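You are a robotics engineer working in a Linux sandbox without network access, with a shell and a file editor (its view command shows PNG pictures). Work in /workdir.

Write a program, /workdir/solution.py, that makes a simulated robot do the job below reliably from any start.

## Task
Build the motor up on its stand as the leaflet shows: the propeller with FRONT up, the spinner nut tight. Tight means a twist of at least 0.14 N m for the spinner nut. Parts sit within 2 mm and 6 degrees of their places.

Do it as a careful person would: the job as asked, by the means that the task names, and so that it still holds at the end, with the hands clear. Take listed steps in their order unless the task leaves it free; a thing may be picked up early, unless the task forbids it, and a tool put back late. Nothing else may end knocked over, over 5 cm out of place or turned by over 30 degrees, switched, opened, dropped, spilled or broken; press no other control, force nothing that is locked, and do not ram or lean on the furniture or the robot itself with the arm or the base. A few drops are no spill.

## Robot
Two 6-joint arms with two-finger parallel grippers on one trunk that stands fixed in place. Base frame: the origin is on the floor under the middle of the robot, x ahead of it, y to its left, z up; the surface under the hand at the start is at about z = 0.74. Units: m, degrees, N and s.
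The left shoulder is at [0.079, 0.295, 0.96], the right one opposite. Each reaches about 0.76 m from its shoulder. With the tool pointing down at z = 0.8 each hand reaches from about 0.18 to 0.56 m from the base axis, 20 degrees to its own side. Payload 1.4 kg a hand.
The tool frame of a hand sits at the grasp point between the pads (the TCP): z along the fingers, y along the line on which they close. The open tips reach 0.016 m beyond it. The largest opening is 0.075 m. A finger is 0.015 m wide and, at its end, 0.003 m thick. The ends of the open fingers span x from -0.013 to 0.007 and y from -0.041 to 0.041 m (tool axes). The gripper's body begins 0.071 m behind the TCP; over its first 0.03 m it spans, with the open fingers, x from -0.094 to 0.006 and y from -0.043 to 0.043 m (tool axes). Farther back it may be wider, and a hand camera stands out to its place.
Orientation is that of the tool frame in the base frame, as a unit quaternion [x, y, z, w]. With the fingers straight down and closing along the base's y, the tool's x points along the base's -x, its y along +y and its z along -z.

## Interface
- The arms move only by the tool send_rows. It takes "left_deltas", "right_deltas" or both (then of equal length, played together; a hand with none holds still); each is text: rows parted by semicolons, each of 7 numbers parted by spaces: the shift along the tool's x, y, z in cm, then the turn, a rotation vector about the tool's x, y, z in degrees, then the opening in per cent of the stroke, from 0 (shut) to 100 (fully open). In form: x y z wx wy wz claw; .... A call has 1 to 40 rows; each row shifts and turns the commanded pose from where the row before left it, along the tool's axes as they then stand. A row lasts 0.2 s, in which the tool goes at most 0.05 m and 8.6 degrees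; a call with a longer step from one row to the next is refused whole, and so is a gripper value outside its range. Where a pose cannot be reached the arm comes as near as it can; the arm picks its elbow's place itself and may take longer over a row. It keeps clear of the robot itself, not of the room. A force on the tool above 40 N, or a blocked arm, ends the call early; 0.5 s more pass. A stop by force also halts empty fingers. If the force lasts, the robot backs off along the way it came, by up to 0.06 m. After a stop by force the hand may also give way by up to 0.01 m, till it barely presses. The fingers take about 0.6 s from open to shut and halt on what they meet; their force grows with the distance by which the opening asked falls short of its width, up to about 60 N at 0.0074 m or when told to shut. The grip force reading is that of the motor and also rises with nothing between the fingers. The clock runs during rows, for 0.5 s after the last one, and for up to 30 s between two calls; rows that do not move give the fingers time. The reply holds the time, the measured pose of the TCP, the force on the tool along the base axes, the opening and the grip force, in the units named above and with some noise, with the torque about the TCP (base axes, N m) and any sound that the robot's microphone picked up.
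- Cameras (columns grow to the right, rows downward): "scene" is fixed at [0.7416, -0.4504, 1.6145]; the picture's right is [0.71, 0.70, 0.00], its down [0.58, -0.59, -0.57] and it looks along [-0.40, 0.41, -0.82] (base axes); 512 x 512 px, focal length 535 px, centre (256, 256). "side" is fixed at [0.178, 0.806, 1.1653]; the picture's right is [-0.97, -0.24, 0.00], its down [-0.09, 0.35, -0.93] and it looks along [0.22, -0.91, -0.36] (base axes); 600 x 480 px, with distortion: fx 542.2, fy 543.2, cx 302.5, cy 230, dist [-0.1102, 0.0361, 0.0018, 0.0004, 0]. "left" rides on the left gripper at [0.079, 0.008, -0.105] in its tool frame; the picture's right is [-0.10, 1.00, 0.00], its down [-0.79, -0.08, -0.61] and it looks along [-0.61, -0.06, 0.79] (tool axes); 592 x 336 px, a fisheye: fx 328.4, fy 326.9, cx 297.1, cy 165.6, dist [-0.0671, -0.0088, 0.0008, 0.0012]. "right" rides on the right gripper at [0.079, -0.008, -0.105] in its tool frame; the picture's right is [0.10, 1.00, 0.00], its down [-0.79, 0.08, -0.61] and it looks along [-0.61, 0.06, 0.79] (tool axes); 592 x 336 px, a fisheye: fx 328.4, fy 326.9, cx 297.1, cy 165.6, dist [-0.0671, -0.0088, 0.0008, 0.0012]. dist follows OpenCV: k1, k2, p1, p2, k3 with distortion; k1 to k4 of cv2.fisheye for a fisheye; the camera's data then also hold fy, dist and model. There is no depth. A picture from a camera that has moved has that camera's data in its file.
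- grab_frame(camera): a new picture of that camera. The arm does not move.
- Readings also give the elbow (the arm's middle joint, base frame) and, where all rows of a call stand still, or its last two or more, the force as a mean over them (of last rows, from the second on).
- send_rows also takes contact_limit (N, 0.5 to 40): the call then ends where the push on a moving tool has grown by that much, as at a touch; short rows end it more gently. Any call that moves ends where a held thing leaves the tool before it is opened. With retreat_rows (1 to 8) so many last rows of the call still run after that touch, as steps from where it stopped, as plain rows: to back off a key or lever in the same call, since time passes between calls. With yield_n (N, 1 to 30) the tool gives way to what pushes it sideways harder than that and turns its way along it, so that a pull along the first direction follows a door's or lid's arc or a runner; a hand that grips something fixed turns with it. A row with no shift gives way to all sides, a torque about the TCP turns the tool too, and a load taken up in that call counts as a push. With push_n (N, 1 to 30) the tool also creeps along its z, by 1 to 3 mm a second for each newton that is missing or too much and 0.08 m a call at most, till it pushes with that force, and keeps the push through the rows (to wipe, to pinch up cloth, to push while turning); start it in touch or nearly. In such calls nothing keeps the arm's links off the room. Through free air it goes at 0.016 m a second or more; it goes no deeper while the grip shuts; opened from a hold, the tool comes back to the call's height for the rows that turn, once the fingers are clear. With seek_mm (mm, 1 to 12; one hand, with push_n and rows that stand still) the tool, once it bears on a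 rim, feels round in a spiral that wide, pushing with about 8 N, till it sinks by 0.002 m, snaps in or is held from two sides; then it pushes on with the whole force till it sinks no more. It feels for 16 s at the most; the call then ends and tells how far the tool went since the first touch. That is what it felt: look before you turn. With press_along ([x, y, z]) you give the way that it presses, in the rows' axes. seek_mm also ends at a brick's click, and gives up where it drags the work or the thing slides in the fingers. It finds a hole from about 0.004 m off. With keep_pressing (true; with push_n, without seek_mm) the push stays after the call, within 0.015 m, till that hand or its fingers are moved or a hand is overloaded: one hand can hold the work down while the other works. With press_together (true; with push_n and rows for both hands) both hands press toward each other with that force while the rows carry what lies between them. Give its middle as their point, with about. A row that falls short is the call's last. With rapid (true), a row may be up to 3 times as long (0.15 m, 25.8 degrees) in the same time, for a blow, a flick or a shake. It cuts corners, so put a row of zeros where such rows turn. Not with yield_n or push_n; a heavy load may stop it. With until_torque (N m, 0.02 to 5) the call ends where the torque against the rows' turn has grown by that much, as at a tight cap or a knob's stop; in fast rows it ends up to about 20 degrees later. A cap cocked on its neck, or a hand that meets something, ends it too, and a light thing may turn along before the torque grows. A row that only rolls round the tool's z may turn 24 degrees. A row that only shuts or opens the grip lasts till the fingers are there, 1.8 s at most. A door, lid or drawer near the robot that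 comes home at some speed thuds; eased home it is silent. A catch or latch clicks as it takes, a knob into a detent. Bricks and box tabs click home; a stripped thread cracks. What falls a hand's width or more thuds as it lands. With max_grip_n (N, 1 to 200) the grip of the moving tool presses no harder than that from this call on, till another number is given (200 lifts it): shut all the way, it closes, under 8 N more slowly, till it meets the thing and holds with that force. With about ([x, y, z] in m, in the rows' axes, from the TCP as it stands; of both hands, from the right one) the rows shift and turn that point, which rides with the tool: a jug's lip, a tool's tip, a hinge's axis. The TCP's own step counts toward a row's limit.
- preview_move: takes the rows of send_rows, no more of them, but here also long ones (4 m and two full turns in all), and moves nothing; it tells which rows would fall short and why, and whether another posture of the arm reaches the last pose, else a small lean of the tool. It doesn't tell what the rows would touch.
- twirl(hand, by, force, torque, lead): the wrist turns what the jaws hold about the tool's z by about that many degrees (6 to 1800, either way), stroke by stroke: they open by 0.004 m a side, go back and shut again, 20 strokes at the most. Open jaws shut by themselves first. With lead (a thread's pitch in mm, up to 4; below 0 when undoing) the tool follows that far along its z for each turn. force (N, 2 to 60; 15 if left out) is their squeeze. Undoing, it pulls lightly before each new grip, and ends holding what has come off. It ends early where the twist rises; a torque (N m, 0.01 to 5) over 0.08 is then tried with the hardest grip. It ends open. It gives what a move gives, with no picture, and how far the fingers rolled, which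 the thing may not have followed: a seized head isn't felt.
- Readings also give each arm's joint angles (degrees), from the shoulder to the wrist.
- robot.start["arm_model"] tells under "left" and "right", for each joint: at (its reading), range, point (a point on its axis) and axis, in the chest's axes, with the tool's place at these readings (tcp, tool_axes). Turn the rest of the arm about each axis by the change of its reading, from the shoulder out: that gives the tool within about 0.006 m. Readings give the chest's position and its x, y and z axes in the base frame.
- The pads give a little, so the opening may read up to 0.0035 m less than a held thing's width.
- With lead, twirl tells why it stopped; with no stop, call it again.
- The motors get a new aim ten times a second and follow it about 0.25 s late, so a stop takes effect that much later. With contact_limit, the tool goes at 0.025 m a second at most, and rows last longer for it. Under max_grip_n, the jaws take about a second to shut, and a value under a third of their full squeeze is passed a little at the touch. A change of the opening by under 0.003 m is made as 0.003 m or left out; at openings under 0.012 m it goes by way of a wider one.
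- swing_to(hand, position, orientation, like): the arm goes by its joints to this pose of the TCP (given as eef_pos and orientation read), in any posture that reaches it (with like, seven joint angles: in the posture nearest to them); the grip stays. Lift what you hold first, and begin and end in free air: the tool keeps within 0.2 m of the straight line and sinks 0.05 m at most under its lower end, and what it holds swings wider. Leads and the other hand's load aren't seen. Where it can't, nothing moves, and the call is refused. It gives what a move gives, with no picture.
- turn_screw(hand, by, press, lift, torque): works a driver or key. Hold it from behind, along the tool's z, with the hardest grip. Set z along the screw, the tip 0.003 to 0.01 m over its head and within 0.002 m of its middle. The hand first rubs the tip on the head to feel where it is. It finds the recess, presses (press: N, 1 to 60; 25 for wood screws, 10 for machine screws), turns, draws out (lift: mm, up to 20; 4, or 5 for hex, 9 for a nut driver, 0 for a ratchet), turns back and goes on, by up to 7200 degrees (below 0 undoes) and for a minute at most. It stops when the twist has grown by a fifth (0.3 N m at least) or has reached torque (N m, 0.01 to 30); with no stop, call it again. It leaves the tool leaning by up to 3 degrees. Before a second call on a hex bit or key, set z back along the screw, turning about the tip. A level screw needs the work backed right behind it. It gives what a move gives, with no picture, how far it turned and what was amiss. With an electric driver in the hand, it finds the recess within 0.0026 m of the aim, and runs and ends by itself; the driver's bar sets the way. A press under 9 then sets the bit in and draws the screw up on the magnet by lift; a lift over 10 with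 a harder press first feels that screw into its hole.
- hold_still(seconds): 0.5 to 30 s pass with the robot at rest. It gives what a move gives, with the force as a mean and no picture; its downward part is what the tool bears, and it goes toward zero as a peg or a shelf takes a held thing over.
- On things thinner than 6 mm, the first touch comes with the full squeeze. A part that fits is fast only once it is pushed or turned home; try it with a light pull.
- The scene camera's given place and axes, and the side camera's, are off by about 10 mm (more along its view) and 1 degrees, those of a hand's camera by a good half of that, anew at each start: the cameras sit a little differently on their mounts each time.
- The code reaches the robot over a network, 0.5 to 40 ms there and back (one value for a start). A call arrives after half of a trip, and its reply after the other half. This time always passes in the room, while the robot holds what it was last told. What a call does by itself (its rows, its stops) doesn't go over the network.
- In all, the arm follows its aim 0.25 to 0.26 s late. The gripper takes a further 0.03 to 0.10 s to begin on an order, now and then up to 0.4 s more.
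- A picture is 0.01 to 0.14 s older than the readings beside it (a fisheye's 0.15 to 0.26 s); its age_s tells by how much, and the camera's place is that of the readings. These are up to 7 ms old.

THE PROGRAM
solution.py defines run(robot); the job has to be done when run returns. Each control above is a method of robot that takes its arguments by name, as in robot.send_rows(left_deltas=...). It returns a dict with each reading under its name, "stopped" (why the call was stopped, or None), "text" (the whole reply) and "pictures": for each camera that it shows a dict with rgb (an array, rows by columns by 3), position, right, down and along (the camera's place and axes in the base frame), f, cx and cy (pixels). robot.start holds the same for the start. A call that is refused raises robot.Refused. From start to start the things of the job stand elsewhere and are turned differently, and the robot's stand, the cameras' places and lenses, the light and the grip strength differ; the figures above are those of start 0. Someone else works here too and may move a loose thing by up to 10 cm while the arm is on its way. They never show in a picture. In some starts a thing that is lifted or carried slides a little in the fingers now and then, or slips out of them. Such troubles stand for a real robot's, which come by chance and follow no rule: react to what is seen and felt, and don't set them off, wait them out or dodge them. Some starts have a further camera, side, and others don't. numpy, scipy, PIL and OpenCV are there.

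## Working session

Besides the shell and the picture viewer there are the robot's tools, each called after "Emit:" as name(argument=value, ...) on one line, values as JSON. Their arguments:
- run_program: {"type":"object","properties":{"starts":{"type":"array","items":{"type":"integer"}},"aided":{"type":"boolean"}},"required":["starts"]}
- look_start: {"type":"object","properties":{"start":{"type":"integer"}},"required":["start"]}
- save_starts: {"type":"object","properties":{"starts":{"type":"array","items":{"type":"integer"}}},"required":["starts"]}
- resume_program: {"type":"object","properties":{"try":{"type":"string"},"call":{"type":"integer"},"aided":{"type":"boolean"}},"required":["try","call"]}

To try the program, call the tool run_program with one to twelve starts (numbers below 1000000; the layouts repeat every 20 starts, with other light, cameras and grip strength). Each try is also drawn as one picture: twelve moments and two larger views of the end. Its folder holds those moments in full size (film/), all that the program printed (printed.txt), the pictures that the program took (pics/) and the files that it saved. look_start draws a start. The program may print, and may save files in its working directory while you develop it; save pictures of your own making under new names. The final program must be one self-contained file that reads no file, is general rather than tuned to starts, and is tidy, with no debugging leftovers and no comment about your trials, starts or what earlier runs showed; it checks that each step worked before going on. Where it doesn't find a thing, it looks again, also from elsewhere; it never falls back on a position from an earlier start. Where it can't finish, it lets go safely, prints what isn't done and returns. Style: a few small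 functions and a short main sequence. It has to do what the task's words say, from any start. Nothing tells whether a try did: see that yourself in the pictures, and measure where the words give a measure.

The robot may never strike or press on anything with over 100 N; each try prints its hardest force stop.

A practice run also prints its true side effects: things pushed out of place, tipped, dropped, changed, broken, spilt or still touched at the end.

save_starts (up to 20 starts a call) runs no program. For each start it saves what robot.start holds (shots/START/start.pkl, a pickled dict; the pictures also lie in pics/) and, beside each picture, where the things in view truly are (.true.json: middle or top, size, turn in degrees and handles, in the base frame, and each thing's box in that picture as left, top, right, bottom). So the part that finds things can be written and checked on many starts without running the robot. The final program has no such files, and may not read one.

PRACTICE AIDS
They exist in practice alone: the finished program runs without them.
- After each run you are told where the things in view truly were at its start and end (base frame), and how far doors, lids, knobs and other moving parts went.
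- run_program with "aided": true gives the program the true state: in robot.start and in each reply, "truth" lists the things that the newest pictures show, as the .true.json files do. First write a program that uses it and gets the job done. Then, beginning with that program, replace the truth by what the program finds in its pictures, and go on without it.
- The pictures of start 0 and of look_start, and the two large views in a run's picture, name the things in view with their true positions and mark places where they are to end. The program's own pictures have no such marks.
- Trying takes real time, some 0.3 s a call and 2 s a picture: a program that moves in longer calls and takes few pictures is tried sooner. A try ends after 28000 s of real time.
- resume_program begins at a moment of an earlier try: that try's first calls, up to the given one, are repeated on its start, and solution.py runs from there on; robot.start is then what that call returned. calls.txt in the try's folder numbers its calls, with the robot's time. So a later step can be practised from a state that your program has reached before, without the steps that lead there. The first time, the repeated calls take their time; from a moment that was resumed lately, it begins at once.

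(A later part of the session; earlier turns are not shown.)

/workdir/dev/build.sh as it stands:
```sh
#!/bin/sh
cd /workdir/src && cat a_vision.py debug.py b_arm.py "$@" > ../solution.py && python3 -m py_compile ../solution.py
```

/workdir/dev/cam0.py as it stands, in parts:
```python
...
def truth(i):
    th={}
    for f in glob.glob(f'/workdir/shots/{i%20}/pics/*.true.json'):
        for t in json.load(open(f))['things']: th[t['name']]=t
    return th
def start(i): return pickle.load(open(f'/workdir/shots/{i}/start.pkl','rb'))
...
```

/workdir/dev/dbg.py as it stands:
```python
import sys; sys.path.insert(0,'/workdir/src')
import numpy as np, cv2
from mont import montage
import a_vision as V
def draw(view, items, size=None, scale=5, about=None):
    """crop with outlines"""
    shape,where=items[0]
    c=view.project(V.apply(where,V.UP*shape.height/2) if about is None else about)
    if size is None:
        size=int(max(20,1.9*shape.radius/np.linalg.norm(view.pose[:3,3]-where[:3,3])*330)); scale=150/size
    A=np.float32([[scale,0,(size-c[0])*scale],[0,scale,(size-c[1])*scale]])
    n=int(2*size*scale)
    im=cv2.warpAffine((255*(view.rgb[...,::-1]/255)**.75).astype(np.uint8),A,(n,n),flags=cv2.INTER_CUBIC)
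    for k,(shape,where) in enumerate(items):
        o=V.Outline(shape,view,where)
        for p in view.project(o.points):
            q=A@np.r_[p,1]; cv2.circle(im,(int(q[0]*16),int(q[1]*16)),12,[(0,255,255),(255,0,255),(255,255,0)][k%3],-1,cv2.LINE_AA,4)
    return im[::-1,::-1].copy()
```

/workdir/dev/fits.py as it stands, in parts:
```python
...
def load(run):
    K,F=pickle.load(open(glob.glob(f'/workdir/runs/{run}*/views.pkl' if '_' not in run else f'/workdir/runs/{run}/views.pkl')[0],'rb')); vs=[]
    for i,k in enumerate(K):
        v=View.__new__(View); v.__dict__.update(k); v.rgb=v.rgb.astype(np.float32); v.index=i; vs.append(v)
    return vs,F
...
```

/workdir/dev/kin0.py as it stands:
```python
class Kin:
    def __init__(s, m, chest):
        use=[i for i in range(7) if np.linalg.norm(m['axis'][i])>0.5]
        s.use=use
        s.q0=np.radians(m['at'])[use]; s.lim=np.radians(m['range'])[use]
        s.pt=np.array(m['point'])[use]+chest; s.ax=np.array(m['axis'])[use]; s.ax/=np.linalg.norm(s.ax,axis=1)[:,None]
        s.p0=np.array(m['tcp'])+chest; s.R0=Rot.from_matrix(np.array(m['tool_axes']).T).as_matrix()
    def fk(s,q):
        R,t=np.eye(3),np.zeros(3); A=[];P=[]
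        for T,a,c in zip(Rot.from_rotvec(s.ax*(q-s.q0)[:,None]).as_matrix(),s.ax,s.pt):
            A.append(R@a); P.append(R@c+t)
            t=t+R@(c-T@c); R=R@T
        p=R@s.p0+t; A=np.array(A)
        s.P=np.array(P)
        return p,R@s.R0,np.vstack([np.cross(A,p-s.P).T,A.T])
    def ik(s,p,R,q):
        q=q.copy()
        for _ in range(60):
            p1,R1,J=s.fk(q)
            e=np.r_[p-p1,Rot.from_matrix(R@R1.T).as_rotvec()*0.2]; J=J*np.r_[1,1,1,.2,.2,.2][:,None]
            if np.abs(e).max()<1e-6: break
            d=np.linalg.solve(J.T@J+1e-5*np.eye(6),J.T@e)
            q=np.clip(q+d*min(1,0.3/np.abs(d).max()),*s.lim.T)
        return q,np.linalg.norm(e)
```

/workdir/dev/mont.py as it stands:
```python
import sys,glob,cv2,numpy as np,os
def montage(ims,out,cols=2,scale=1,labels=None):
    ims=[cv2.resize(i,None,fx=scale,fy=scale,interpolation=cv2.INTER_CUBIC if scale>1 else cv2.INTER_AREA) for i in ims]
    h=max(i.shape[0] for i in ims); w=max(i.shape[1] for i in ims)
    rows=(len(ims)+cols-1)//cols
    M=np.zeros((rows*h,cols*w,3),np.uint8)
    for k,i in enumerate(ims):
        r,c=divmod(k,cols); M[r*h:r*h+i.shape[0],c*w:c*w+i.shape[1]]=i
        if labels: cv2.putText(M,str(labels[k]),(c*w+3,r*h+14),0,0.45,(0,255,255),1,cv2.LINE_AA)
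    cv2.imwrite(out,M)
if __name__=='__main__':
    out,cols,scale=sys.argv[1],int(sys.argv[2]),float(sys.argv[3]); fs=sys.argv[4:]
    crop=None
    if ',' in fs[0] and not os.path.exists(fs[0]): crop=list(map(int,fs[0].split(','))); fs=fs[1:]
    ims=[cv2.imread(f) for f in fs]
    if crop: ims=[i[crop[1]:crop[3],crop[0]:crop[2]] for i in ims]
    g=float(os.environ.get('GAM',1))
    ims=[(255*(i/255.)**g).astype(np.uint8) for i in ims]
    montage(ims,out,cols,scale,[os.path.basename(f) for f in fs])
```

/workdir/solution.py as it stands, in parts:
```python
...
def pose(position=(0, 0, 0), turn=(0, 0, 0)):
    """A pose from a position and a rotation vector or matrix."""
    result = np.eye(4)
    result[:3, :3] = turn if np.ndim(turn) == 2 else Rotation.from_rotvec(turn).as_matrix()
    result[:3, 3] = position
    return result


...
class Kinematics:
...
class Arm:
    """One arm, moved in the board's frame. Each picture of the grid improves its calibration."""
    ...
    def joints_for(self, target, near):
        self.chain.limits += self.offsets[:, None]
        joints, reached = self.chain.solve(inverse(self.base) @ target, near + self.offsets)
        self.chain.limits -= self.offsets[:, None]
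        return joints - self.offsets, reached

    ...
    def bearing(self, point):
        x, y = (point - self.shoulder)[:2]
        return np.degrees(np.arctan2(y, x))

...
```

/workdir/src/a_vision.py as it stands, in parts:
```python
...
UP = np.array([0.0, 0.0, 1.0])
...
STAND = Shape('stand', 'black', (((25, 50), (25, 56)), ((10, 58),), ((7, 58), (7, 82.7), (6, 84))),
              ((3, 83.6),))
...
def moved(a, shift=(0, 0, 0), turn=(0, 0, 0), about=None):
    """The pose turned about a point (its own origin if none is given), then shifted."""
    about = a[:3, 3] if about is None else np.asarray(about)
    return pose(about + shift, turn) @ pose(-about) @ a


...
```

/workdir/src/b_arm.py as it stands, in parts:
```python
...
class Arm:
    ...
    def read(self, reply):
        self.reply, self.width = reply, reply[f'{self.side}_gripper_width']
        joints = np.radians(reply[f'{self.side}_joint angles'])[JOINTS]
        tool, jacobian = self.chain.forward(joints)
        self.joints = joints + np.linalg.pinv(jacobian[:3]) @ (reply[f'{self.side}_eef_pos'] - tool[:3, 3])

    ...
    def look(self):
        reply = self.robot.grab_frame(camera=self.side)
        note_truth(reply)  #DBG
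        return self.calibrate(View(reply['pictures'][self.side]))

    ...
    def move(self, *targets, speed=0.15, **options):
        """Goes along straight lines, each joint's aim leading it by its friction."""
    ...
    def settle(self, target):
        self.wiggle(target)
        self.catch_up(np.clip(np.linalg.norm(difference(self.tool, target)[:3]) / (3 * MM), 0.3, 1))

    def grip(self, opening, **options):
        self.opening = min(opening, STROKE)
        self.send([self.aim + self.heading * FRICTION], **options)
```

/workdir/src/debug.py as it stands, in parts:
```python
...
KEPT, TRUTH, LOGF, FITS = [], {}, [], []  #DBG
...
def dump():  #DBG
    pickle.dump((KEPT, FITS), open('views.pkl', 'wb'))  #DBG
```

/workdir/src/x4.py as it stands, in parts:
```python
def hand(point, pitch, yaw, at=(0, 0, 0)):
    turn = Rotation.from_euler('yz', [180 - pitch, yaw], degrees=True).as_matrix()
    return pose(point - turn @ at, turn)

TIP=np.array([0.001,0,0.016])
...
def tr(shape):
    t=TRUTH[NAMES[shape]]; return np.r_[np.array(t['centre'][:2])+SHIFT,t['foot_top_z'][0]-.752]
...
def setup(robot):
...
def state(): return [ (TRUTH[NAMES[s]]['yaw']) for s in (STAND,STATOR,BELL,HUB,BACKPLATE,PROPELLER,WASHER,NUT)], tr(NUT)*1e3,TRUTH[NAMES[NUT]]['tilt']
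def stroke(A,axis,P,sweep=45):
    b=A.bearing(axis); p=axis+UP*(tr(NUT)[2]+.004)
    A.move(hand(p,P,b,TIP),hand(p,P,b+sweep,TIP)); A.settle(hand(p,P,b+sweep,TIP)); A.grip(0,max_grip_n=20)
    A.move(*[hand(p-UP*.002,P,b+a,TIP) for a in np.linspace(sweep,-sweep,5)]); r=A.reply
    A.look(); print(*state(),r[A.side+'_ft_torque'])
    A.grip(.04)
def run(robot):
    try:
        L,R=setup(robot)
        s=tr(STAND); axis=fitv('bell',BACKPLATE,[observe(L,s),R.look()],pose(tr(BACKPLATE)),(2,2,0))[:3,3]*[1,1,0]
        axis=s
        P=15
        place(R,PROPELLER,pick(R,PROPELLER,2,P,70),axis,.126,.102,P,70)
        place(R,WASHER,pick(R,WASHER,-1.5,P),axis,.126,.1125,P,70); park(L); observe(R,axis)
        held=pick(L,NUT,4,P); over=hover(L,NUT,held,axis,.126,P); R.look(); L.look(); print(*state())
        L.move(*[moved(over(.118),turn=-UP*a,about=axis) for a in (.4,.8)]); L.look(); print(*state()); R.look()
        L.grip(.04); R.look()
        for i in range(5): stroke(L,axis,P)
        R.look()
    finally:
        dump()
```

```bash
cd /workdir && python3 dev/fits.py 011_start4 all; grep -n "FIT hover spinner" -A42 runs/011_start4/log.txt | grep -v -E "grid|view" | cut -c1-220; sed -n '205,225p' runs/011_start4/calls.txt; grep -E "FIT|truth" runs/011_start4/log.txt | cut -c1-130; python3 - <<'EOF'
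import sys; sys.path.insert(0,'dev')
from cam0 import truth
for i in range(20):
    T=truth(i); print(i,*[T[n]['centre'][:2] if n in T else None for n in ('motor stand','wound stator','motor bell','spinner nut')])
EOF
```

```text
163: FIT hover spinner nut [30, 31] [360.95  -1.72 130.21] tilt [-1.37  2.95] fit [0.69 0.09]
164-   truth [361.  -1. 130.] 0 -138.0
165-  t 365.3 l 10 hover  at [358.07   2.37 143.89] err [ 1.16 -0.74  6.45 -0.55 -0.71 -0.14] F [-2.86, 2.77, 2.43] M [-0.05, -0.03, -0.01] w 25.0 30.7 
166-  t 368.1 l 11 wiggle  at [357.37   2.68 144.26] err [-0.31  0.32  5.89 -0.3  -0.09 -0.07] F [-4.07, 3.97, -0.55] M [-0.03, -0.04, 0.02] w 25.0 30.2 
167-  t 370.8 l 11 wiggle  at [357.57   2.68 144.16] err [-0.11  0.32  5.79 -0.27 -0.02 -0.05] F [-3.6, 3.18, -0.02] M [0.0, -0.02, 0.02] w 25.0 30.2 
168-  t 373.5 l 11 wiggle  at [357.87   2.57 144.47] err [ 0.18  0.21  6.1  -0.1  -0.03 -0.05] F [0.74, -0.64, 1.95] M [0.08, 0.01, 0.02] w 25.0 30.6 
169-  t 376.2 l 11 wiggle  at [357.67   2.58 144.47] err [-0.02  0.22  6.1  -0.19 -0.14 -0.17] F [-0.34, 0.39, 1.56] M [0.05, -0.01, 0.0] w 25.0 30.4 
174-  t 379.3 l 12 move  at [360.68   4.49 144.35] err [ 0.6   1.19  6.98 -0.33 -0.09  0.47] F [-4.79, 3.96, 0.84] M [0.03, -0.03, 0.05] w 25.0 30.2 
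179-  t 380.8 l 3 grip  at [361.29   2.73 145.05] err [ 0.98 -0.02  7.17 -0.52 -0.29  0.4 ] F [-2.58, 1.9, 0.61] M [0.06, 0.06, 0.0] w 40.0 0.2 
182-  t 385.3 l 19 move  at [357.4   -1.5  146.79] err [ 0.58 -1.56  2.08 -0.23 -0.38 -0.34] F [-2.24, 3.01, -0.85] M [-0.04, 0.01, -0.04] w 40.0 0.0 
183-  t 388.0 l 11 wiggle  at [358.71  -0.2  145.8 ] err [ 1.89 -0.25  1.09 -0.26 -0.27 -0.08] F [0.34, -0.03, -0.67] M [0.0, 0.04, -0.02] w 40.0 0.1 
184-  t 389.1 l 3 grip {'max_grip_n': 20} at [357.42  -0.08 145.99] err [ 0.6  -0.14  1.27 -0.1  -0.11 -0.18] F [-1.82, 2.68, -0.6] M [-0.07, -0.05, 0.0] w 25.4 20.4 
185-  t 393.5 l 19 move  at [360.9    3.31 145.52] err [ 0.84  0.13  2.8  -0.02 -0.33  0.23] F [-3.69, 2.38, 0.33] M [0.01, -0.08, 0.06] w 25.2 18.1 
188-  t 394.9 l 3 grip  at [361.02   3.17 143.88] err [ 0.85  0.05  1.46 -0.19  0.09  0.  ] F [-3.43, 2.55, -0.39] M [0.03, -0.06, 0.03] w 40.2 0.1 
189-  t 399.0 l 18 move  at [356.46  -1.97 145.66] err [-0.36 -2.03  0.95 -0.22 -0.16 -0.1 ] F [-2.33, 3.17, -0.56] M [-0.02, 0.01, 0.01] w 40.2 0.1 
190-  t 401.7 l 11 wiggle  at [357.47  -1.17 144.67] err [ 0.65 -1.22 -0.05 -0.27 -0.07  0.09] F [-0.82, 1.05, -0.59] M [-0.02, -0.01, 0.01] w 40.2 0.0 
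191-  t 402.9 l 3 grip {'max_grip_n': 20} at [357.28  -0.36 144.97] err [ 0.46 -0.42  0.26 -0.15  0.02  0.13] F [-1.47, 1.53, -0.65] M [-0.04, 0.0, 0.02] w 25.4 20.1 
192-  t 407.2 l 19 move  at [360.04   4.37 144.3 ] err [-0.02  1.19  1.58 -0.    0.1   0.54] F [-4.68, 3.23, 0.18] M [0.05, -0.11, 0.05] w 25.2 18.9 
195-  t 408.6 l 3 grip  at [359.89   4.29 144.6 ] err [-0.02  0.99  1.67 -0.05  0.17  0.53] F [-3.53, 2.67, -0.84] M [0.06, -0.01, 0.05] w 40.2 0.1 
196-  t 412.8 l 18 move  at [356.09  -1.72 146.27] err [-0.73 -1.77  1.56 -0.33 -0.08 -0.12] F [-1.91, 3.01, -0.54] M [0.01, 0.09, -0.06] w 40.2 0.1 
197-  t 415.5 l 11 wiggle  at [356.22   0.31 144.79] err [-0.6   0.25  0.08 -0.13 -0.02 -0.05] F [-1.65, 1.9, -1.09] M [0.02, -0.07, 0.01] w 40.2 0.1 
198-  t 417.6 l 3 grip {'max_grip_n': 20} at [356.72   0.5  145.59] err [-0.11  0.44  0.88 -0.18  0.02  0.02] F [-0.92, 1.01, -0.02] M [-0.04, -0.04, 0.01] w 25.2 18.8 
199-  t 422.0 l 19 move  at [360.79   4.26 145.36] err [ 0.74  1.09  2.65  0.35 -0.18  0.57] F [-5.02, 4.34, -0.21] M [0.0, -0.06, 0.06] w 25.2 18.2 
202-  t 423.4 l 3 grip  at [360.94   3.48 145.22] err [ 0.73  0.8   2.7  -0.07  0.14  0.26] F [-2.61, 1.56, 0.09] M [0.01, -0.03, 0.06] w 40.2 0.1 
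203-  t 427.5 l 18 move  at [356.93  -1.7  146.1 ] err [ 0.1  -1.76  1.39 -0.38 -0.24 -0.09] F [-1.4, 3.3, -0.4] M [-0.04, 0.01, -0.03] w 40.2 0.1 
204-  t 430.2 l 11 wiggle  at [356.65   0.12 145.71] err [-0.17  0.06  0.99 -0.08 -0.03  0.05] F [-0.69, 0.57, -0.55] M [0.0, 0.01, -0.01] w 40.2 0.1 
205-  t 432.4 l 3 grip {'max_grip_n': 20} at [356.65   0.02 145.71] err [-0.17 -0.04  0.99 -0.09 -0.04  0.04] F [-1.0, 0.71, -0.05] M [-0.03, -0.03, 0.02] w 25.2 18.6 
205 362.2 s grab_frame
206 362.3 s grab_frame
207 362.4 s grab_frame
208 365.3 s send_rows
209 368.1 s send_rows
210 370.8 s send_rows
211 373.5 s send_rows
212 376.2 s send_rows
213 376.2 s grab_frame
214 376.3 s grab_frame
215 379.3 s send_rows
216 379.4 s grab_frame
217 379.4 s grab_frame
218 380.8 s send_rows
219 380.9 s grab_frame
220 385.3 s send_rows
221 388.0 s send_rows
222 389.1 s send_rows
223 393.5 s send_rows
224 393.5 s grab_frame
225 394.9 s send_rows
 FIT bell backplate [4, 5] [360.34   0.31  96.79] tilt [0. 0.] fit [0.67 0.9 ]
   truth [361.   1.  97.] 0 -67.0
 FIT find propeller [7] [ 445.29 -234.63   12.  ] tilt [0. 0.] fit [0.66 0.69]
   truth [ 445. -235.   12.] 0 -90.0
 FIT gripped propeller [8] [ 446.1  -234.91   12.  ] tilt [0. 0.] fit [0.6 0.5]
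   truth [ 446. -235.   11.] 1 -91.0
 FIT carried propeller [9] [360.36   2.21 135.82] tilt [ 0.53 -0.76] fit [0.62 0.51]
   truth [359.   0. 136.] 1 -91.0
 FIT hover propeller [11, 12] [361.4    2.03 128.35] tilt [ 0.89 -0.62] fit [0.63 0.52]
   truth [360.   0. 129.] 1 -91.0
 FIT seated propeller [14] [360.57   1.1  102.13] tilt [-1.11 -4.38] fit [0.46 0.53]
   truth [360.   0. 102.] 0 -92.0
 FIT find washer [16] [ 320.01 -269.74   12.  ] tilt [0. 0.] fit [0.88 0.99]
   truth [ 320. -270.   12.] 0 -90.0
 FIT gripped washer [17] [ 320.54 -269.7    12.  ] tilt [0. 0.] fit [0.76 0.94]
   truth [ 320. -270.   12.] 2 -90.0
 FIT carried washer [18] [361.59   1.96 134.05] tilt [-2.7   0.28] fit [0.58 0.43]
   truth [359.  -3. 138.] 2 -24.0
 FIT hover washer [20, 21] [363.85   9.44 119.76] tilt [-9.27 -5.53] fit [0.4  0.41]
   truth [360.  -1. 130.] 2 -24.0
 FIT seated washer [23] [361.26   1.4  111.1 ] tilt [ 0.9  -2.63] fit [0.61 0.73]
   truth [361.   0. 113.] 0 -24.0
 FIT find spinner nut [26] [434.9  330.36   0.  ] tilt [0. 0.] fit [0.74 0.31]
   truth [435. 330.   0.] 0 -90.0
 FIT gripped spinner nut [27] [435.08 330.01   0.  ] tilt [0. 0.] fit [0.53 0.15]
   truth [435. 330.   0.] 0 -90.0
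 FIT carried spinner nut [28] [363.73  -0.77 135.06] tilt [ 2.2 -2.9] fit [0.79 0.11]
   truth [363.   0. 137.] 0 -138.0
 FIT hover spinner nut [30, 31] [360.95  -1.72 130.21] tilt [-1.37  2.95] fit [0.69 0.09]
   truth [361.  -1. 130.] 0 -138.0
0 [0.368, -0.065] [0.404, 0.335] [0.52, 0.202] [0.443, 0.265]
1 [0.468, -0.065] [0.523, 0.344] [0.604, 0.054] [0.543, 0.265]
2 [0.368, -0.065] [0.349, 0.179] [0.506, 0.141] [0.443, 0.265]
3 [0.418, -0.065] [0.563, 0.305] [0.38, 0.227] [0.478, 0.275]
4 [0.368, -0.015] [0.342, 0.325] [0.52, 0.276] [0.443, 0.315]
5 [0.368, -0.065] [0.286, 0.235] [0.256, -0.049] [0.443, 0.265]
6 [0.368, -0.015] [0.519, 0.073] [0.46, 0.184] [0.443, 0.315]
7 [0.368, -0.115] [0.5, 0.024] [0.487, 0.196] [0.428, 0.258]
8 [0.368, 0.035] [0.533, 0.31] [0.51, 0.096] [0.443, 0.365]
9 [0.418, -0.065] [0.357, 0.285] [0.515, 0.089] [0.5, 0.252]
10 [0.368, 0.085] [0.45, 0.223] [0.332, 0.406] [0.443, 0.415]
11 [0.468, 0.085] [0.587, 0.383] [0.552, 0.266] [0.532, 0.446]
12 [0.368, -0.065] [0.485, 0.005] [0.484, 0.363] [0.443, 0.265]
13 [0.418, -0.015] [0.393, 0.38] [0.574, 0.342] [0.512, 0.359]
14 [0.368, -0.015] [0.495, 0.058] [0.341, 0.274] [0.455, 0.352]
15 None [0.495, 0.157] [0.519, -0.017] [0.493, 0.365]
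16 [0.368, 0.035] [0.268, 0.342] [0.415, 0.296] [0.429, 0.386]
17 [0.368, -0.065] [0.456, 0.041] [0.499, 0.299] [0.428, 0.233]
18 [0.418, 0.035] [0.298, 0.146] [0.476, 0.212] [0.49, 0.397]
19 [0.418, -0.115] [0.375, 0.248] [0.449, 0.12] [0.493, 0.215]
```

View /workdir/view/a.png

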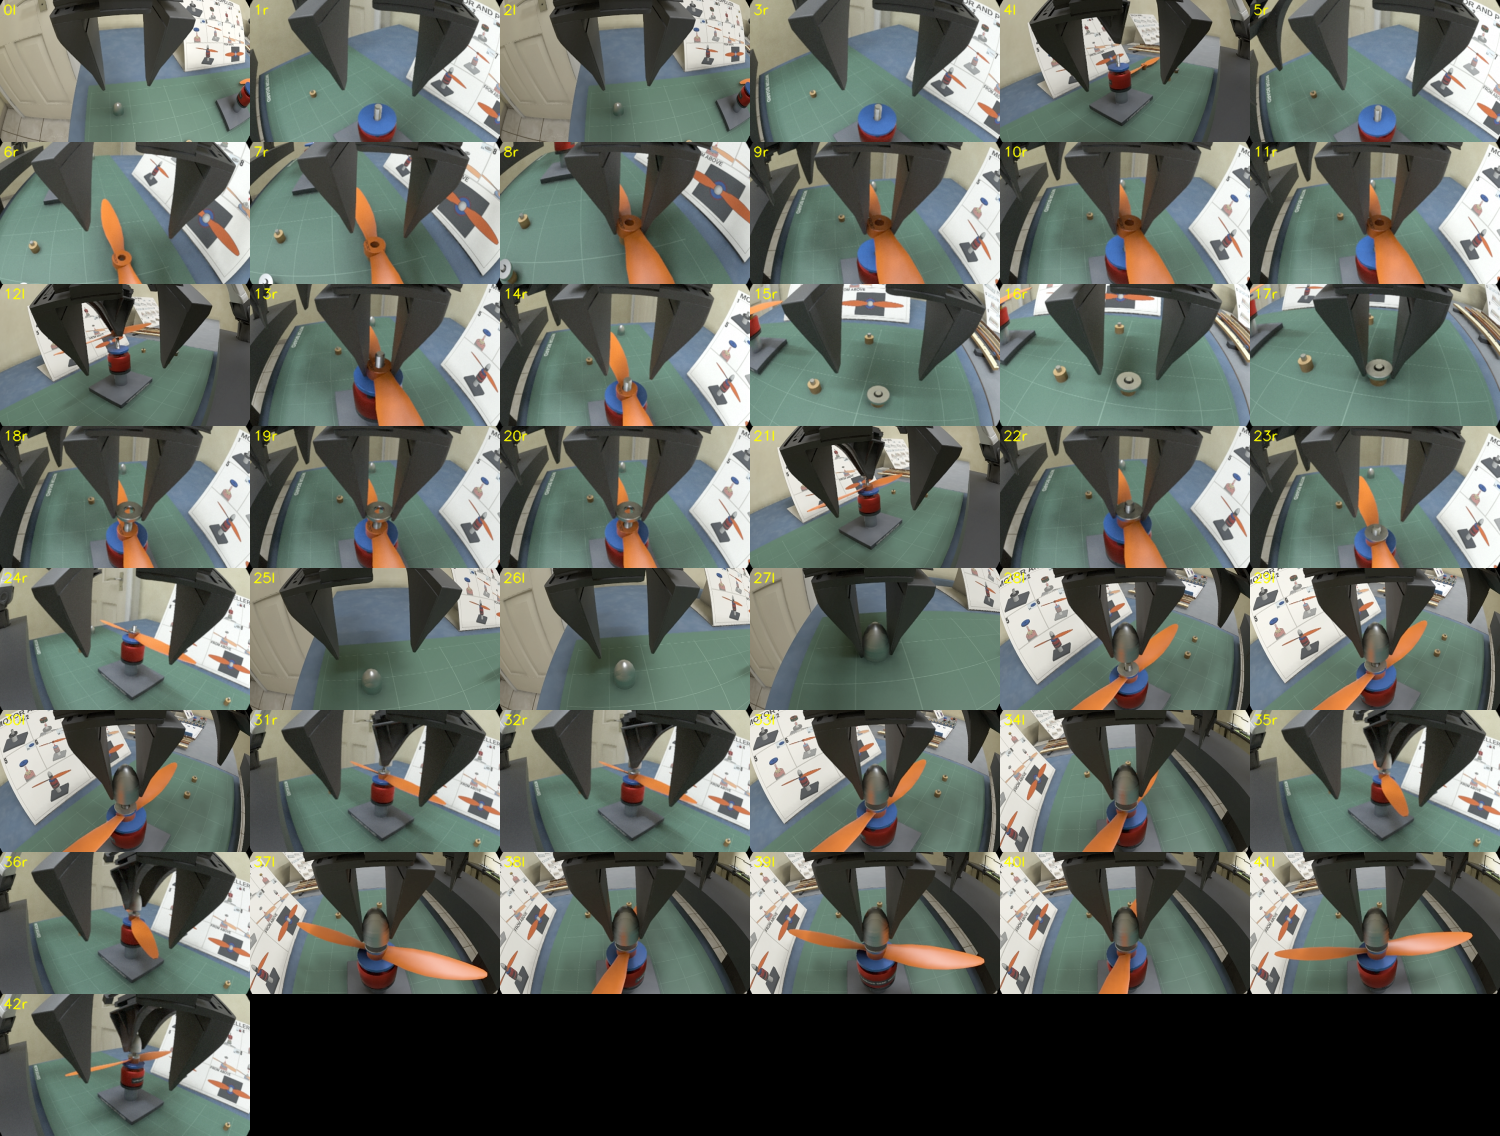

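View /workdir/runs/011_start4/film.png

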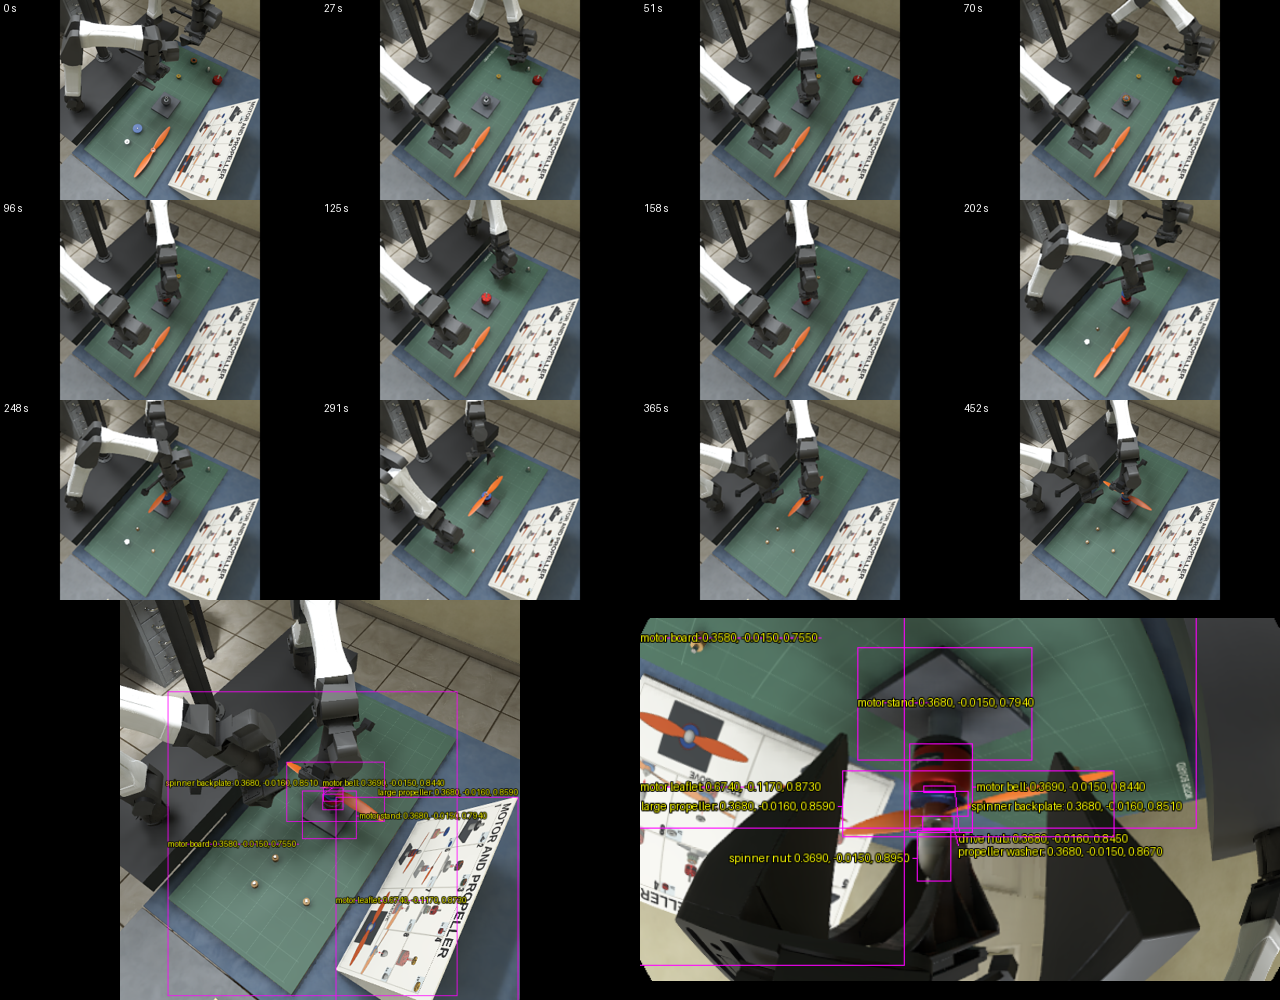

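```bash
cd /workdir && python3 - <<'EOF'
s=open('src/x4.py').read()
s=s[:s.index("def run(robot):")]
s+='''
def run(robot):
    try:
        L,R=setup(robot)
        axis=tr(STAND); P=15
        az=TRUTH['large propeller']['yaw']%180; u=np.array([np.cos(np.radians(az)),np.sin(np.radians(az)),0])
        R.move(hand(axis-u*.125+UP*.14,50,az,TIP)); R.look()
        R.settle(hand(axis-u*.115+UP*.097,50,az,TIP)); R.look(); R.grip(.03); R.look(); print(*state())
        R.move(*[moved(R.tool,turn=UP*a,about=axis) for a in np.radians(90-az)*np.linspace(.25,1,4)],speed=.04); R.look(); print(*state())
        for i in range(8): stroke(L,axis,P)
        R.look()
    finally:
        dump()
'''
open('src/x5.py','w').write(s)
EOF
dev/build.sh x5.py
```

```text
(no output)
```

Emit:
resume_program(try="011_start4", call=219, aided=true)

```text
start 4: the program crashed; ended at 389 s after 10 calls; force stops 0; side effects: none; picture: runs/012_start4/film.png
truly, at the start (base frame, m): wound stator middle [0.342, 0.325, 0.763], turned -179.0 degrees; motor bell middle [0.52, 0.276, 0.785], turned 153.0 degrees; drive hub middle [0.328, 0.175, 0.768], turned -90.0 degrees; spinner backplate middle [0.328, -0.205, 0.766], turned -90.0 degrees; large propeller middle [0.453, -0.25, 0.769], turned -90.0 degrees; propeller washer middle [0.328, -0.285, 0.766], turned -90.0 degrees; spinner nut middle [0.443, 0.315, 0.77], turned -90.0 degrees; motor stand middle [0.368, -0.015, 0.794], turned -90.0 degrees; motor board middle [0.358, -0.015, 0.755], turned -90.0 degrees; motor leaflet middle [0.674, -0.117, 0.873], turned -87.0 degrees
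truly, at the end (base frame, m): motor bell middle [0.369, -0.015, 0.844], turned 81.0 degrees; drive hub middle [0.368, -0.016, 0.845], turned -143.0 degrees; spinner backplate middle [0.368, -0.016, 0.851], turned -98.0 degrees; large propeller middle [0.369, -0.015, 0.859], turned -124.0 degrees; propeller washer middle [0.369, -0.015, 0.867], turned -56.0 degrees; spinner nut middle [0.369, -0.015, 0.895], turned 177.0 degrees; motor stand middle [0.368, -0.015, 0.794], turned -90.0 degrees; motor board middle [0.358, -0.015, 0.755], turned -90.0 degrees; motor leaflet middle [0.674, -0.117, 0.873], turned -87.0 degrees
True ['right']
Traceback (most recent call last):
  File "solution.py", line 690, in run
    R.settle(hand(axis-u*.115+UP*.097,50,az,TIP)); R.look(); R.grip(.03); R.look(); print(*state())
                                                                                           ~~~~~^^
  File "solution.py", line 676, in state
    def state(): return [ (TRUTH[NAMES[s]]['yaw']) for s in (STAND,STATOR,BELL,HUB,BACKPLATE,PROPELLER,WASHER,NUT)], tr(NUT)*1e3,TRUTH[NAMES[NUT]]['tilt']
                           ~~~~~^^^^^^^^^^
KeyError: 'wound stator'
```

```bash
cd /workdir && sed -i 's/(STAND,STATOR,BELL,HUB,BACKPLATE,PROPELLER,WASHER,NUT)\]/(STAND,BELL,HUB,BACKPLATE,PROPELLER,WASHER,NUT)]/' src/x5.py && dev/build.sh x5.py; cat runs/012_start4/log.txt | cut -c1-200
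```

```text
  grid left (2038, np.float64(0.85)) miss [-7.89 17.03  2.2   1.9  -1.3   1.44] sd [0.31 0.27 0.2 ]
  view 0
  grid right (1642, np.float64(0.91)) miss [-7.95  5.76 -6.81 -1.18  2.95  1.15] sd [0.46 0.47 0.39]
  view 1
  grid left (2024, np.float64(0.86)) miss [ 0.13 -0.12 -0.17  0.02 -0.   -0.  ] sd [0.32 0.25 0.22]
  view 2
  grid right (1619, np.float64(0.91)) miss [ 0.15  0.24 -0.14 -0.02  0.04  0.  ] sd [0.4  0.42 0.37]
  view 3
  t 384.0 r 6 move  at [ 285.69 -112.54  153.77] err [ 2.08  0.72  2.73  0.35 -1.08 -0.65] F [0.0, 1.06, 2.32] M [-0.04, 0.03, -0.06] w 74.9 0.0 
  grid right (481, np.float64(0.95)) miss [-0.13 -0.62 -0.41  0.04 -0.36  0.16] sd [1.03 1.26 1.39]
  view 4
  t 387.6 r 15 wiggle  at [ 290.7  -104.46  107.91] err [ 1.5   0.51 -0.14  0.12 -0.24 -0.46] F [1.27, 0.02, -0.25] M [-0.05, -0.03, 0.0] w 74.9 0.1 
  grid right (778, np.float64(0.93)) miss [ 2.29 -0.13 -0.22 -0.07  0.   -0.25] sd [0.45 0.49 0.35]
  view 5
  t 388.8 r 3 grip  at [ 292.51 -105.92  107.18] err [ 1.09 -0.67 -0.59 -0.02 -0.05 -0.42] F [0.74, 0.63, -0.88] M [-0.04, 0.04, 0.03] w 50.8 0.1 
  grid right (773, np.float64(0.95)) miss [-0.86  1.14 -0.11  0.09  0.01  0.28] sd [0.43 0.47 0.34]
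  view 6
```

Emit:
resume_program(try="011_start4", call=219, aided=true)

```text
start 4: the program ran to its end; ended at 506 s after 61 calls; force stops 0; side effects: none; picture: runs/013_start4/film.png
truly, at the start (base frame, m): wound stator middle [0.342, 0.325, 0.763], turned -179.0 degrees; motor bell middle [0.52, 0.276, 0.785], turned 153.0 degrees; drive hub middle [0.328, 0.175, 0.768], turned -90.0 degrees; spinner backplate middle [0.328, -0.205, 0.766], turned -90.0 degrees; large propeller middle [0.453, -0.25, 0.769], turned -90.0 degrees; propeller washer middle [0.328, -0.285, 0.766], turned -90.0 degrees; spinner nut middle [0.443, 0.315, 0.77], turned -90.0 degrees; motor stand middle [0.368, -0.015, 0.794], turned -90.0 degrees; motor board middle [0.358, -0.015, 0.755], turned -90.0 degrees; motor leaflet middle [0.674, -0.117, 0.873], turned -87.0 degrees
truly, at the end (base frame, m): motor bell middle [0.368, -0.015, 0.844], turned 131.0 degrees; drive hub middle [0.368, -0.015, 0.845], turned 143.0 degrees; spinner backplate middle [0.368, -0.015, 0.851], turned 8.0 degrees; large propeller middle [0.368, -0.015, 0.859], turned -89.0 degrees; propeller washer middle [0.368, -0.015, 0.867], turned -22.0 degrees; spinner nut middle [0.368, -0.015, 0.895], turned 178.0 degrees; motor stand middle [0.368, -0.015, 0.794], turned -90.0 degrees; motor board middle [0.358, -0.015, 0.755], turned -90.0 degrees; motor leaflet middle [0.674, -0.117, 0.873], turned -87.0 degrees
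True ['right']
[-90.0, 81.0, -143.0, -98.0, -124.0, -56.0, 177.0] [361.   0. 125.] 0
[-90.0, 81.0, -137.0, -92.0, -92.0, -24.0, 177.0] [361.   0. 125.] 0
[-90.0, -9.0, 179.0, -136.0, -91.0, -23.0, 86.0] [361.   0. 125.] 0 [-0.04, -0.08, -0.03]
[-90.0, -88.0, 109.0, 160.0, -90.0, -22.0, -3.0] [359.  -1. 125.] 1 [-0.03, -0.05, 0.07]
[-90.0, -173.0, 45.0, 135.0, -90.0, -22.0, -93.0] [360.   0. 125.] 1 [0.02, -0.03, 0.06]
[-90.0, 101.0, 0.0, 135.0, -90.0, -22.0, 177.0] [359.   0. 125.] 1 [0.05, -0.05, 0.04]
[-90.0, 12.0, -47.0, 135.0, -90.0, -23.0, 87.0] [360.   0. 125.] 1 [0.01, -0.03, 0.06]
[-90.0, -70.0, -90.0, 135.0, -90.0, -23.0, -2.0] [360.   0. 125.] 1 [-0.02, -0.04, 0.06]
[-90.0, -152.0, -143.0, 82.0, -90.0, -22.0, -92.0] [360.  -1. 125.] 1 [0.03, 0.01, 0.04]
[-90.0, 131.0, 144.0, 9.0, -89.0, -22.0, 178.0] [359.  -1. 124.] 1 [0.01, -0.02, 0.06]
```

```bash
cd /workdir && ls runs/013_start4/film runs/013_start4/pics | head -40; python3 - <<'EOF'
import cv2,sys,glob
sys.path.insert(0,'dev')
from mont import montage
fs=sorted(glob.glob('shots/*/pics/*side.png'))
print(fs)
montage([(255*(cv2.imread(f)/255)**.7).astype('uint8') for f in fs[:6]],'view/a.png',3,0.9,fs)
EOF
```

```text
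runs/013_start4/film:
00_381s.png
01_382s.png
02_382s.png
03_406s.png
04_429s.png
05_429s.png
06_454s.png
07_454s.png
08_478s.png
09_504s.png
10_504s.png
11_506s.png

runs/013_start4/pics:
261_right.json
261_right.png
262_left.json
262_left.png
263_left.json
263_left.png
264_right.json
264_right.png
265_scene.json
265_scene.png
267_right.json
267_right.png
269_right.json
269_right.png
271_right.json
271_right.png
273_right.json
273_right.png
279_left.json
279_left.png
285_left.json
285_left.png
292_left.json
292_left.png
298_left.json
['shots/0/pics/000_side.png', 'shots/1/pics/000_side.png', 'shots/10/pics/000_side.png', 'shots/11/pics/000_side.png', 'shots/12/pics/000_side.png', 'shots/13/pics/000_side.png', 'shots/14/pics/000_side.png', 'shots/15/pics/000_side.png', 'shots/16/pics/000_side.png', 'shots/17/pics/000_side.png', 'shots/18/pics/000_side.png', 'shots/19/pics/000_side.png', 'shots/2/pics/000_side.png', 'shots/3/pics/000_side.png', 'shots/4/pics/000_side.png', 'shots/5/pics/000_side.png', 'shots/6/pics/000_side.png', 'shots/7/pics/000_side.png', 'shots/8/pics/000_side.png', 'shots/9/pics/000_side.png']
```

View /workdir/view/a.png

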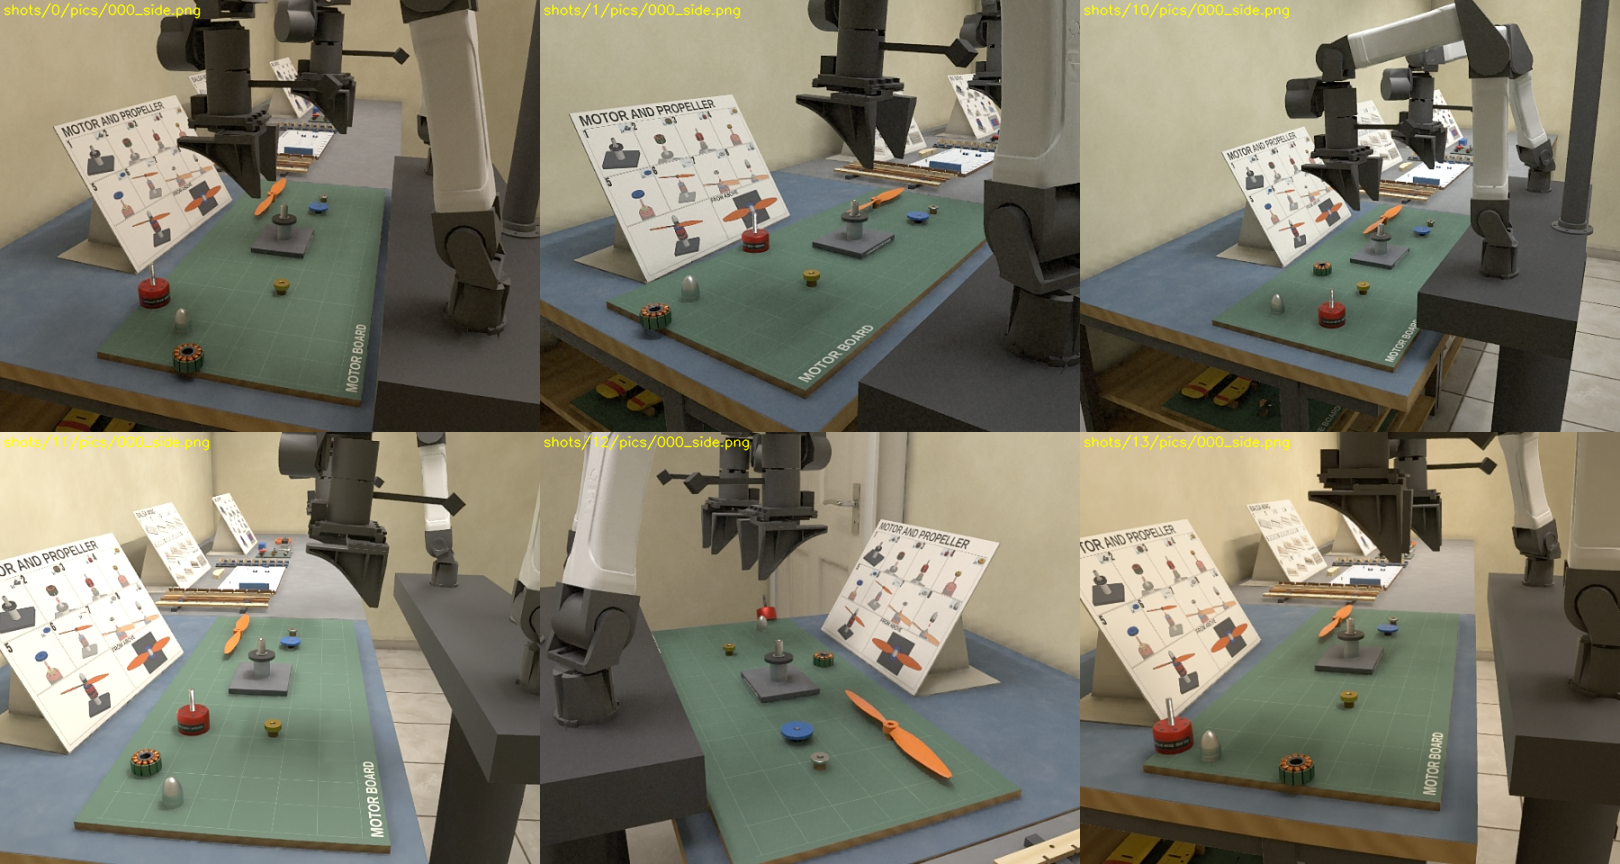

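View /workdir/runs/013_start4/film.png

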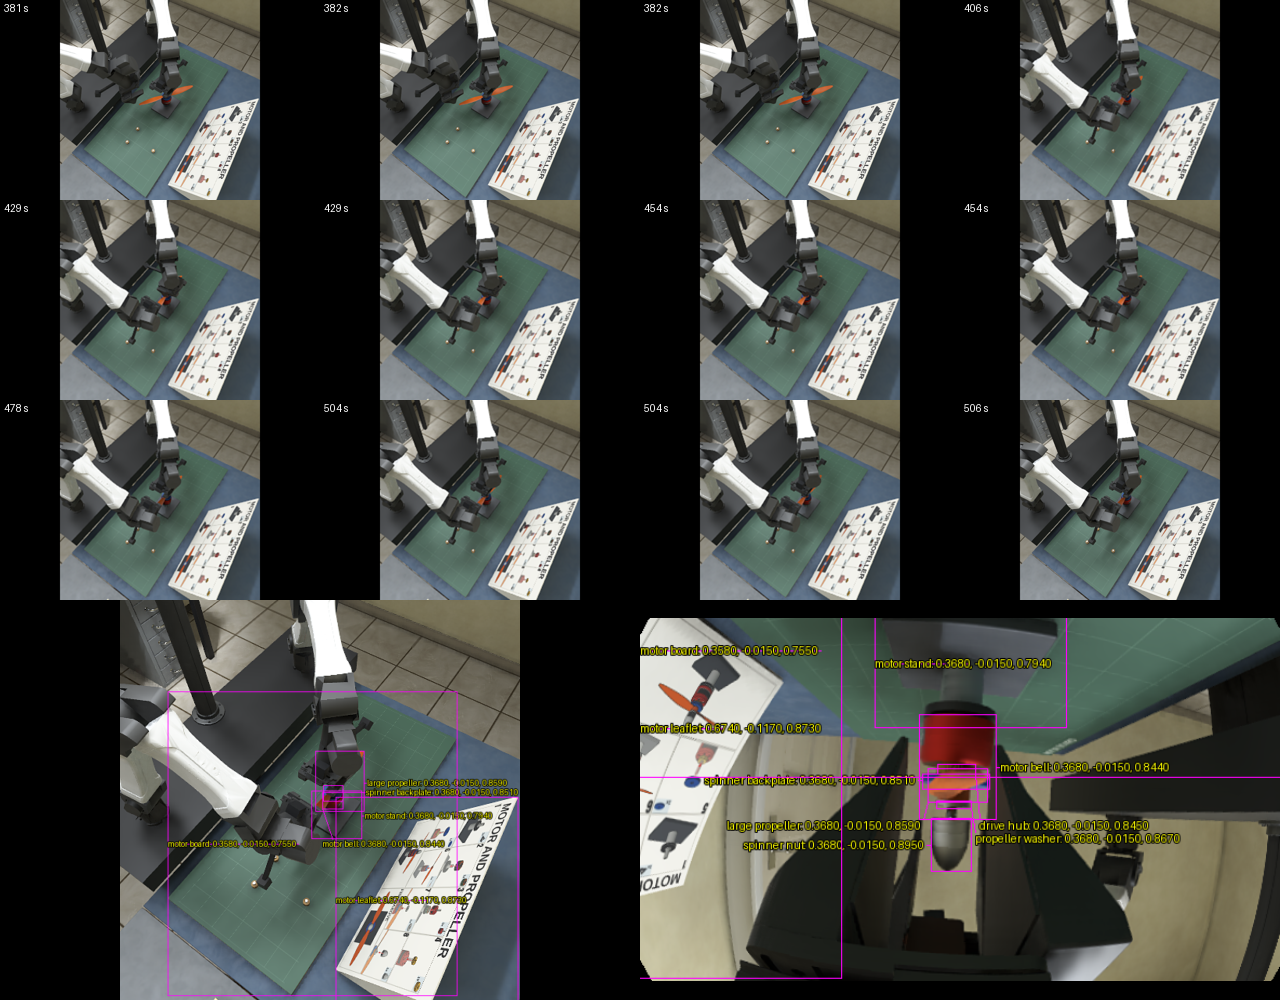

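```bash
cd /workdir && grep "grip {" runs/011_start4/log.txt | head -3 | cut -c1-220; cat > dev/reach.py <<'EOF'
import sys,pickle; sys.path.insert(0,'/workdir')
from solution import *
s=pickle.load(open('/workdir/shots/4/start.pkl','rb'))
def mk(side):
    A=Arm.__new__(Arm); A.side=side; A.chain=Kinematics(s['arm_model'][side],np.array(s['chest position'])); A.base=pose(-UP*.752); A.offsets=np.zeros(6); return A
L,R=mk('left'),mk('right')
def rng_(A,p,pitch,zs):
    b=int(A.bearing(p)//5*5); out=[]
    for d in (-5,5):
        y=b; q=A.chain.home
        while abs(y-b)<150:
            ok=True
            for z in zs:
                q,o=A.joints_for(hand(p+UP*z,pitch,y,TIP),q); ok&=o
            if not ok: break
            y+=d
        out.append(y-d)
    return '%4d..%4d'%tuple(out) if out[0]<=out[1] else '    --    '
if __name__=='__main__':
  for x in (.368,.418,.468):
    for y in (-.115,-.015,.085):
        p=np.array([x,y,0]); print(x,y)
        print('  L nut ',*[rng_(L,p,P,(.12,.135)) for P in (0,10,20,30,40)])
        print('  R nut ',*[rng_(R,p,P,(.10,.135)) for P in (0,10,20,30,40)])
        print('  R prop',*[rng_(R,p+[.085,-.235,0],P,(.014,.05)) for P in (0,10,20,30,40)])
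        print('  hold  ',rng_(R,p,72,(.074,)),rng_(L,p,72,(.074,)))
EOF
OMP_NUM_THREADS=1 python3 dev/reach.py
```

```text
  t 238.4 r 3 grip {'max_grip_n': 30} at [ 444.71 -237.33   29.45] err [ 0.51  0.28 -0.26  0.02 -0.08 -0.01] F [-0.97, -0.08, -0.17] M [-0.03, -0.03, -0.01] w 20.8 30.4 
  t 293.4 r 3 grip {'max_grip_n': 30} at [ 316.87 -269.96   26.63] err [ 0.03 -0.    0.42  0.05  0.16 -0.17] F [-0.01, -0.02, 0.27] M [0.0, 0.04, 0.02] w 22.9 31.0 
  t 348.7 l 3 grip {'max_grip_n': 30} at [431.36 330.7   19.23] err [-0.37  0.43 -0.48 -0.08  0.05  0.02] F [-0.95, -0.13, 0.44] M [0.07, -0.03, 0.05] w 25.1 23.6 
0.368 -0.115
  L nut      --         --     -110..   5 -125..  20 -130..  20
  R nut   -90.. 150  -85.. 145  -75.. 140  -70.. 135  -65.. 125
  R prop -125.. 110 -120.. 105 -115.. 100 -110..  95 -105..  90
  hold       --     -130..  20
0.368 -0.015
  L nut  -165..  70 -160..  70 -155..  65 -145..  50 -135..  45
  R nut   -75.. 160  -70.. 155  -65.. 150  -60.. 145  -50.. 135
  R prop -110.. 125 -105.. 120 -100.. 115  -95.. 110  -90.. 105
  hold    -30.. 115 -120..  30
0.368 0.085
  L nut  -155..  85 -150..  80 -145..  75 -135..  65 -130..  60
  R nut      --      -20.. 125  -30.. 135  -30.. 135  -30.. 130
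  R prop  -95.. 140  -95.. 135  -90.. 130  -80.. 125  -75.. 115
  hold    -25.. 125 -105..  35
0.418 -0.115
  L nut      --         --         --     -100..   0 -110..  15
  R nut   -90.. 145  -85.. 140  -80.. 135  -75.. 130  -70.. 125
  R prop -125.. 110 -120.. 105 -115.. 100 -110..  95 -105..  90
  hold    -45.. 100 -120..  20
0.418 -0.015
  L nut      --     -150..  70 -135..  50 -130..  45 -125..  45
  R nut      --      -75.. 150  -65.. 140  -55.. 130  -50.. 125
  R prop -110.. 125 -105.. 120 -100.. 115  -95.. 110  -90.. 105
  hold    -35.. 115 -120..  35
0.418 0.085
  L nut  -150..  85 -145..  85 -140..  80 -135..  70 -125..  65
  R nut      --         --        5..  90  -20.. 115  -25.. 120
  R prop -100.. 135  -95.. 130  -90.. 130  -85.. 120  -80.. 115
  hold    -25.. 120 -105..  40
0.468 -0.115
  L nut      --         --         --      -65.. -25  -95..   5
  R nut      --      -90.. 140  -80.. 130  -70.. 120  -65.. 115
  R prop     --     -120.. 110 -115.. 105 -105..  90  -95..  85
  hold    -50.. 100 -110..  20
0.468 -0.015
  L nut      --         --      -95..  20 -110..  35 -115..  35
  R nut      --         --      -45.. 115  -45.. 115  -45.. 115
  R prop     --     -110.. 120 -105.. 115  -90.. 105  -85..  95
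  hold    -40.. 110 -115..  35
0.468 0.085
  L nut      --     -140..  85 -125..  70 -120..  65 -115..  60
  R nut      --         --         --        0..  85  -15.. 100
  R prop     --      -95.. 130  -75.. 110  -70.. 105  -65.. 100
  hold    -25.. 115 -105..  50
```

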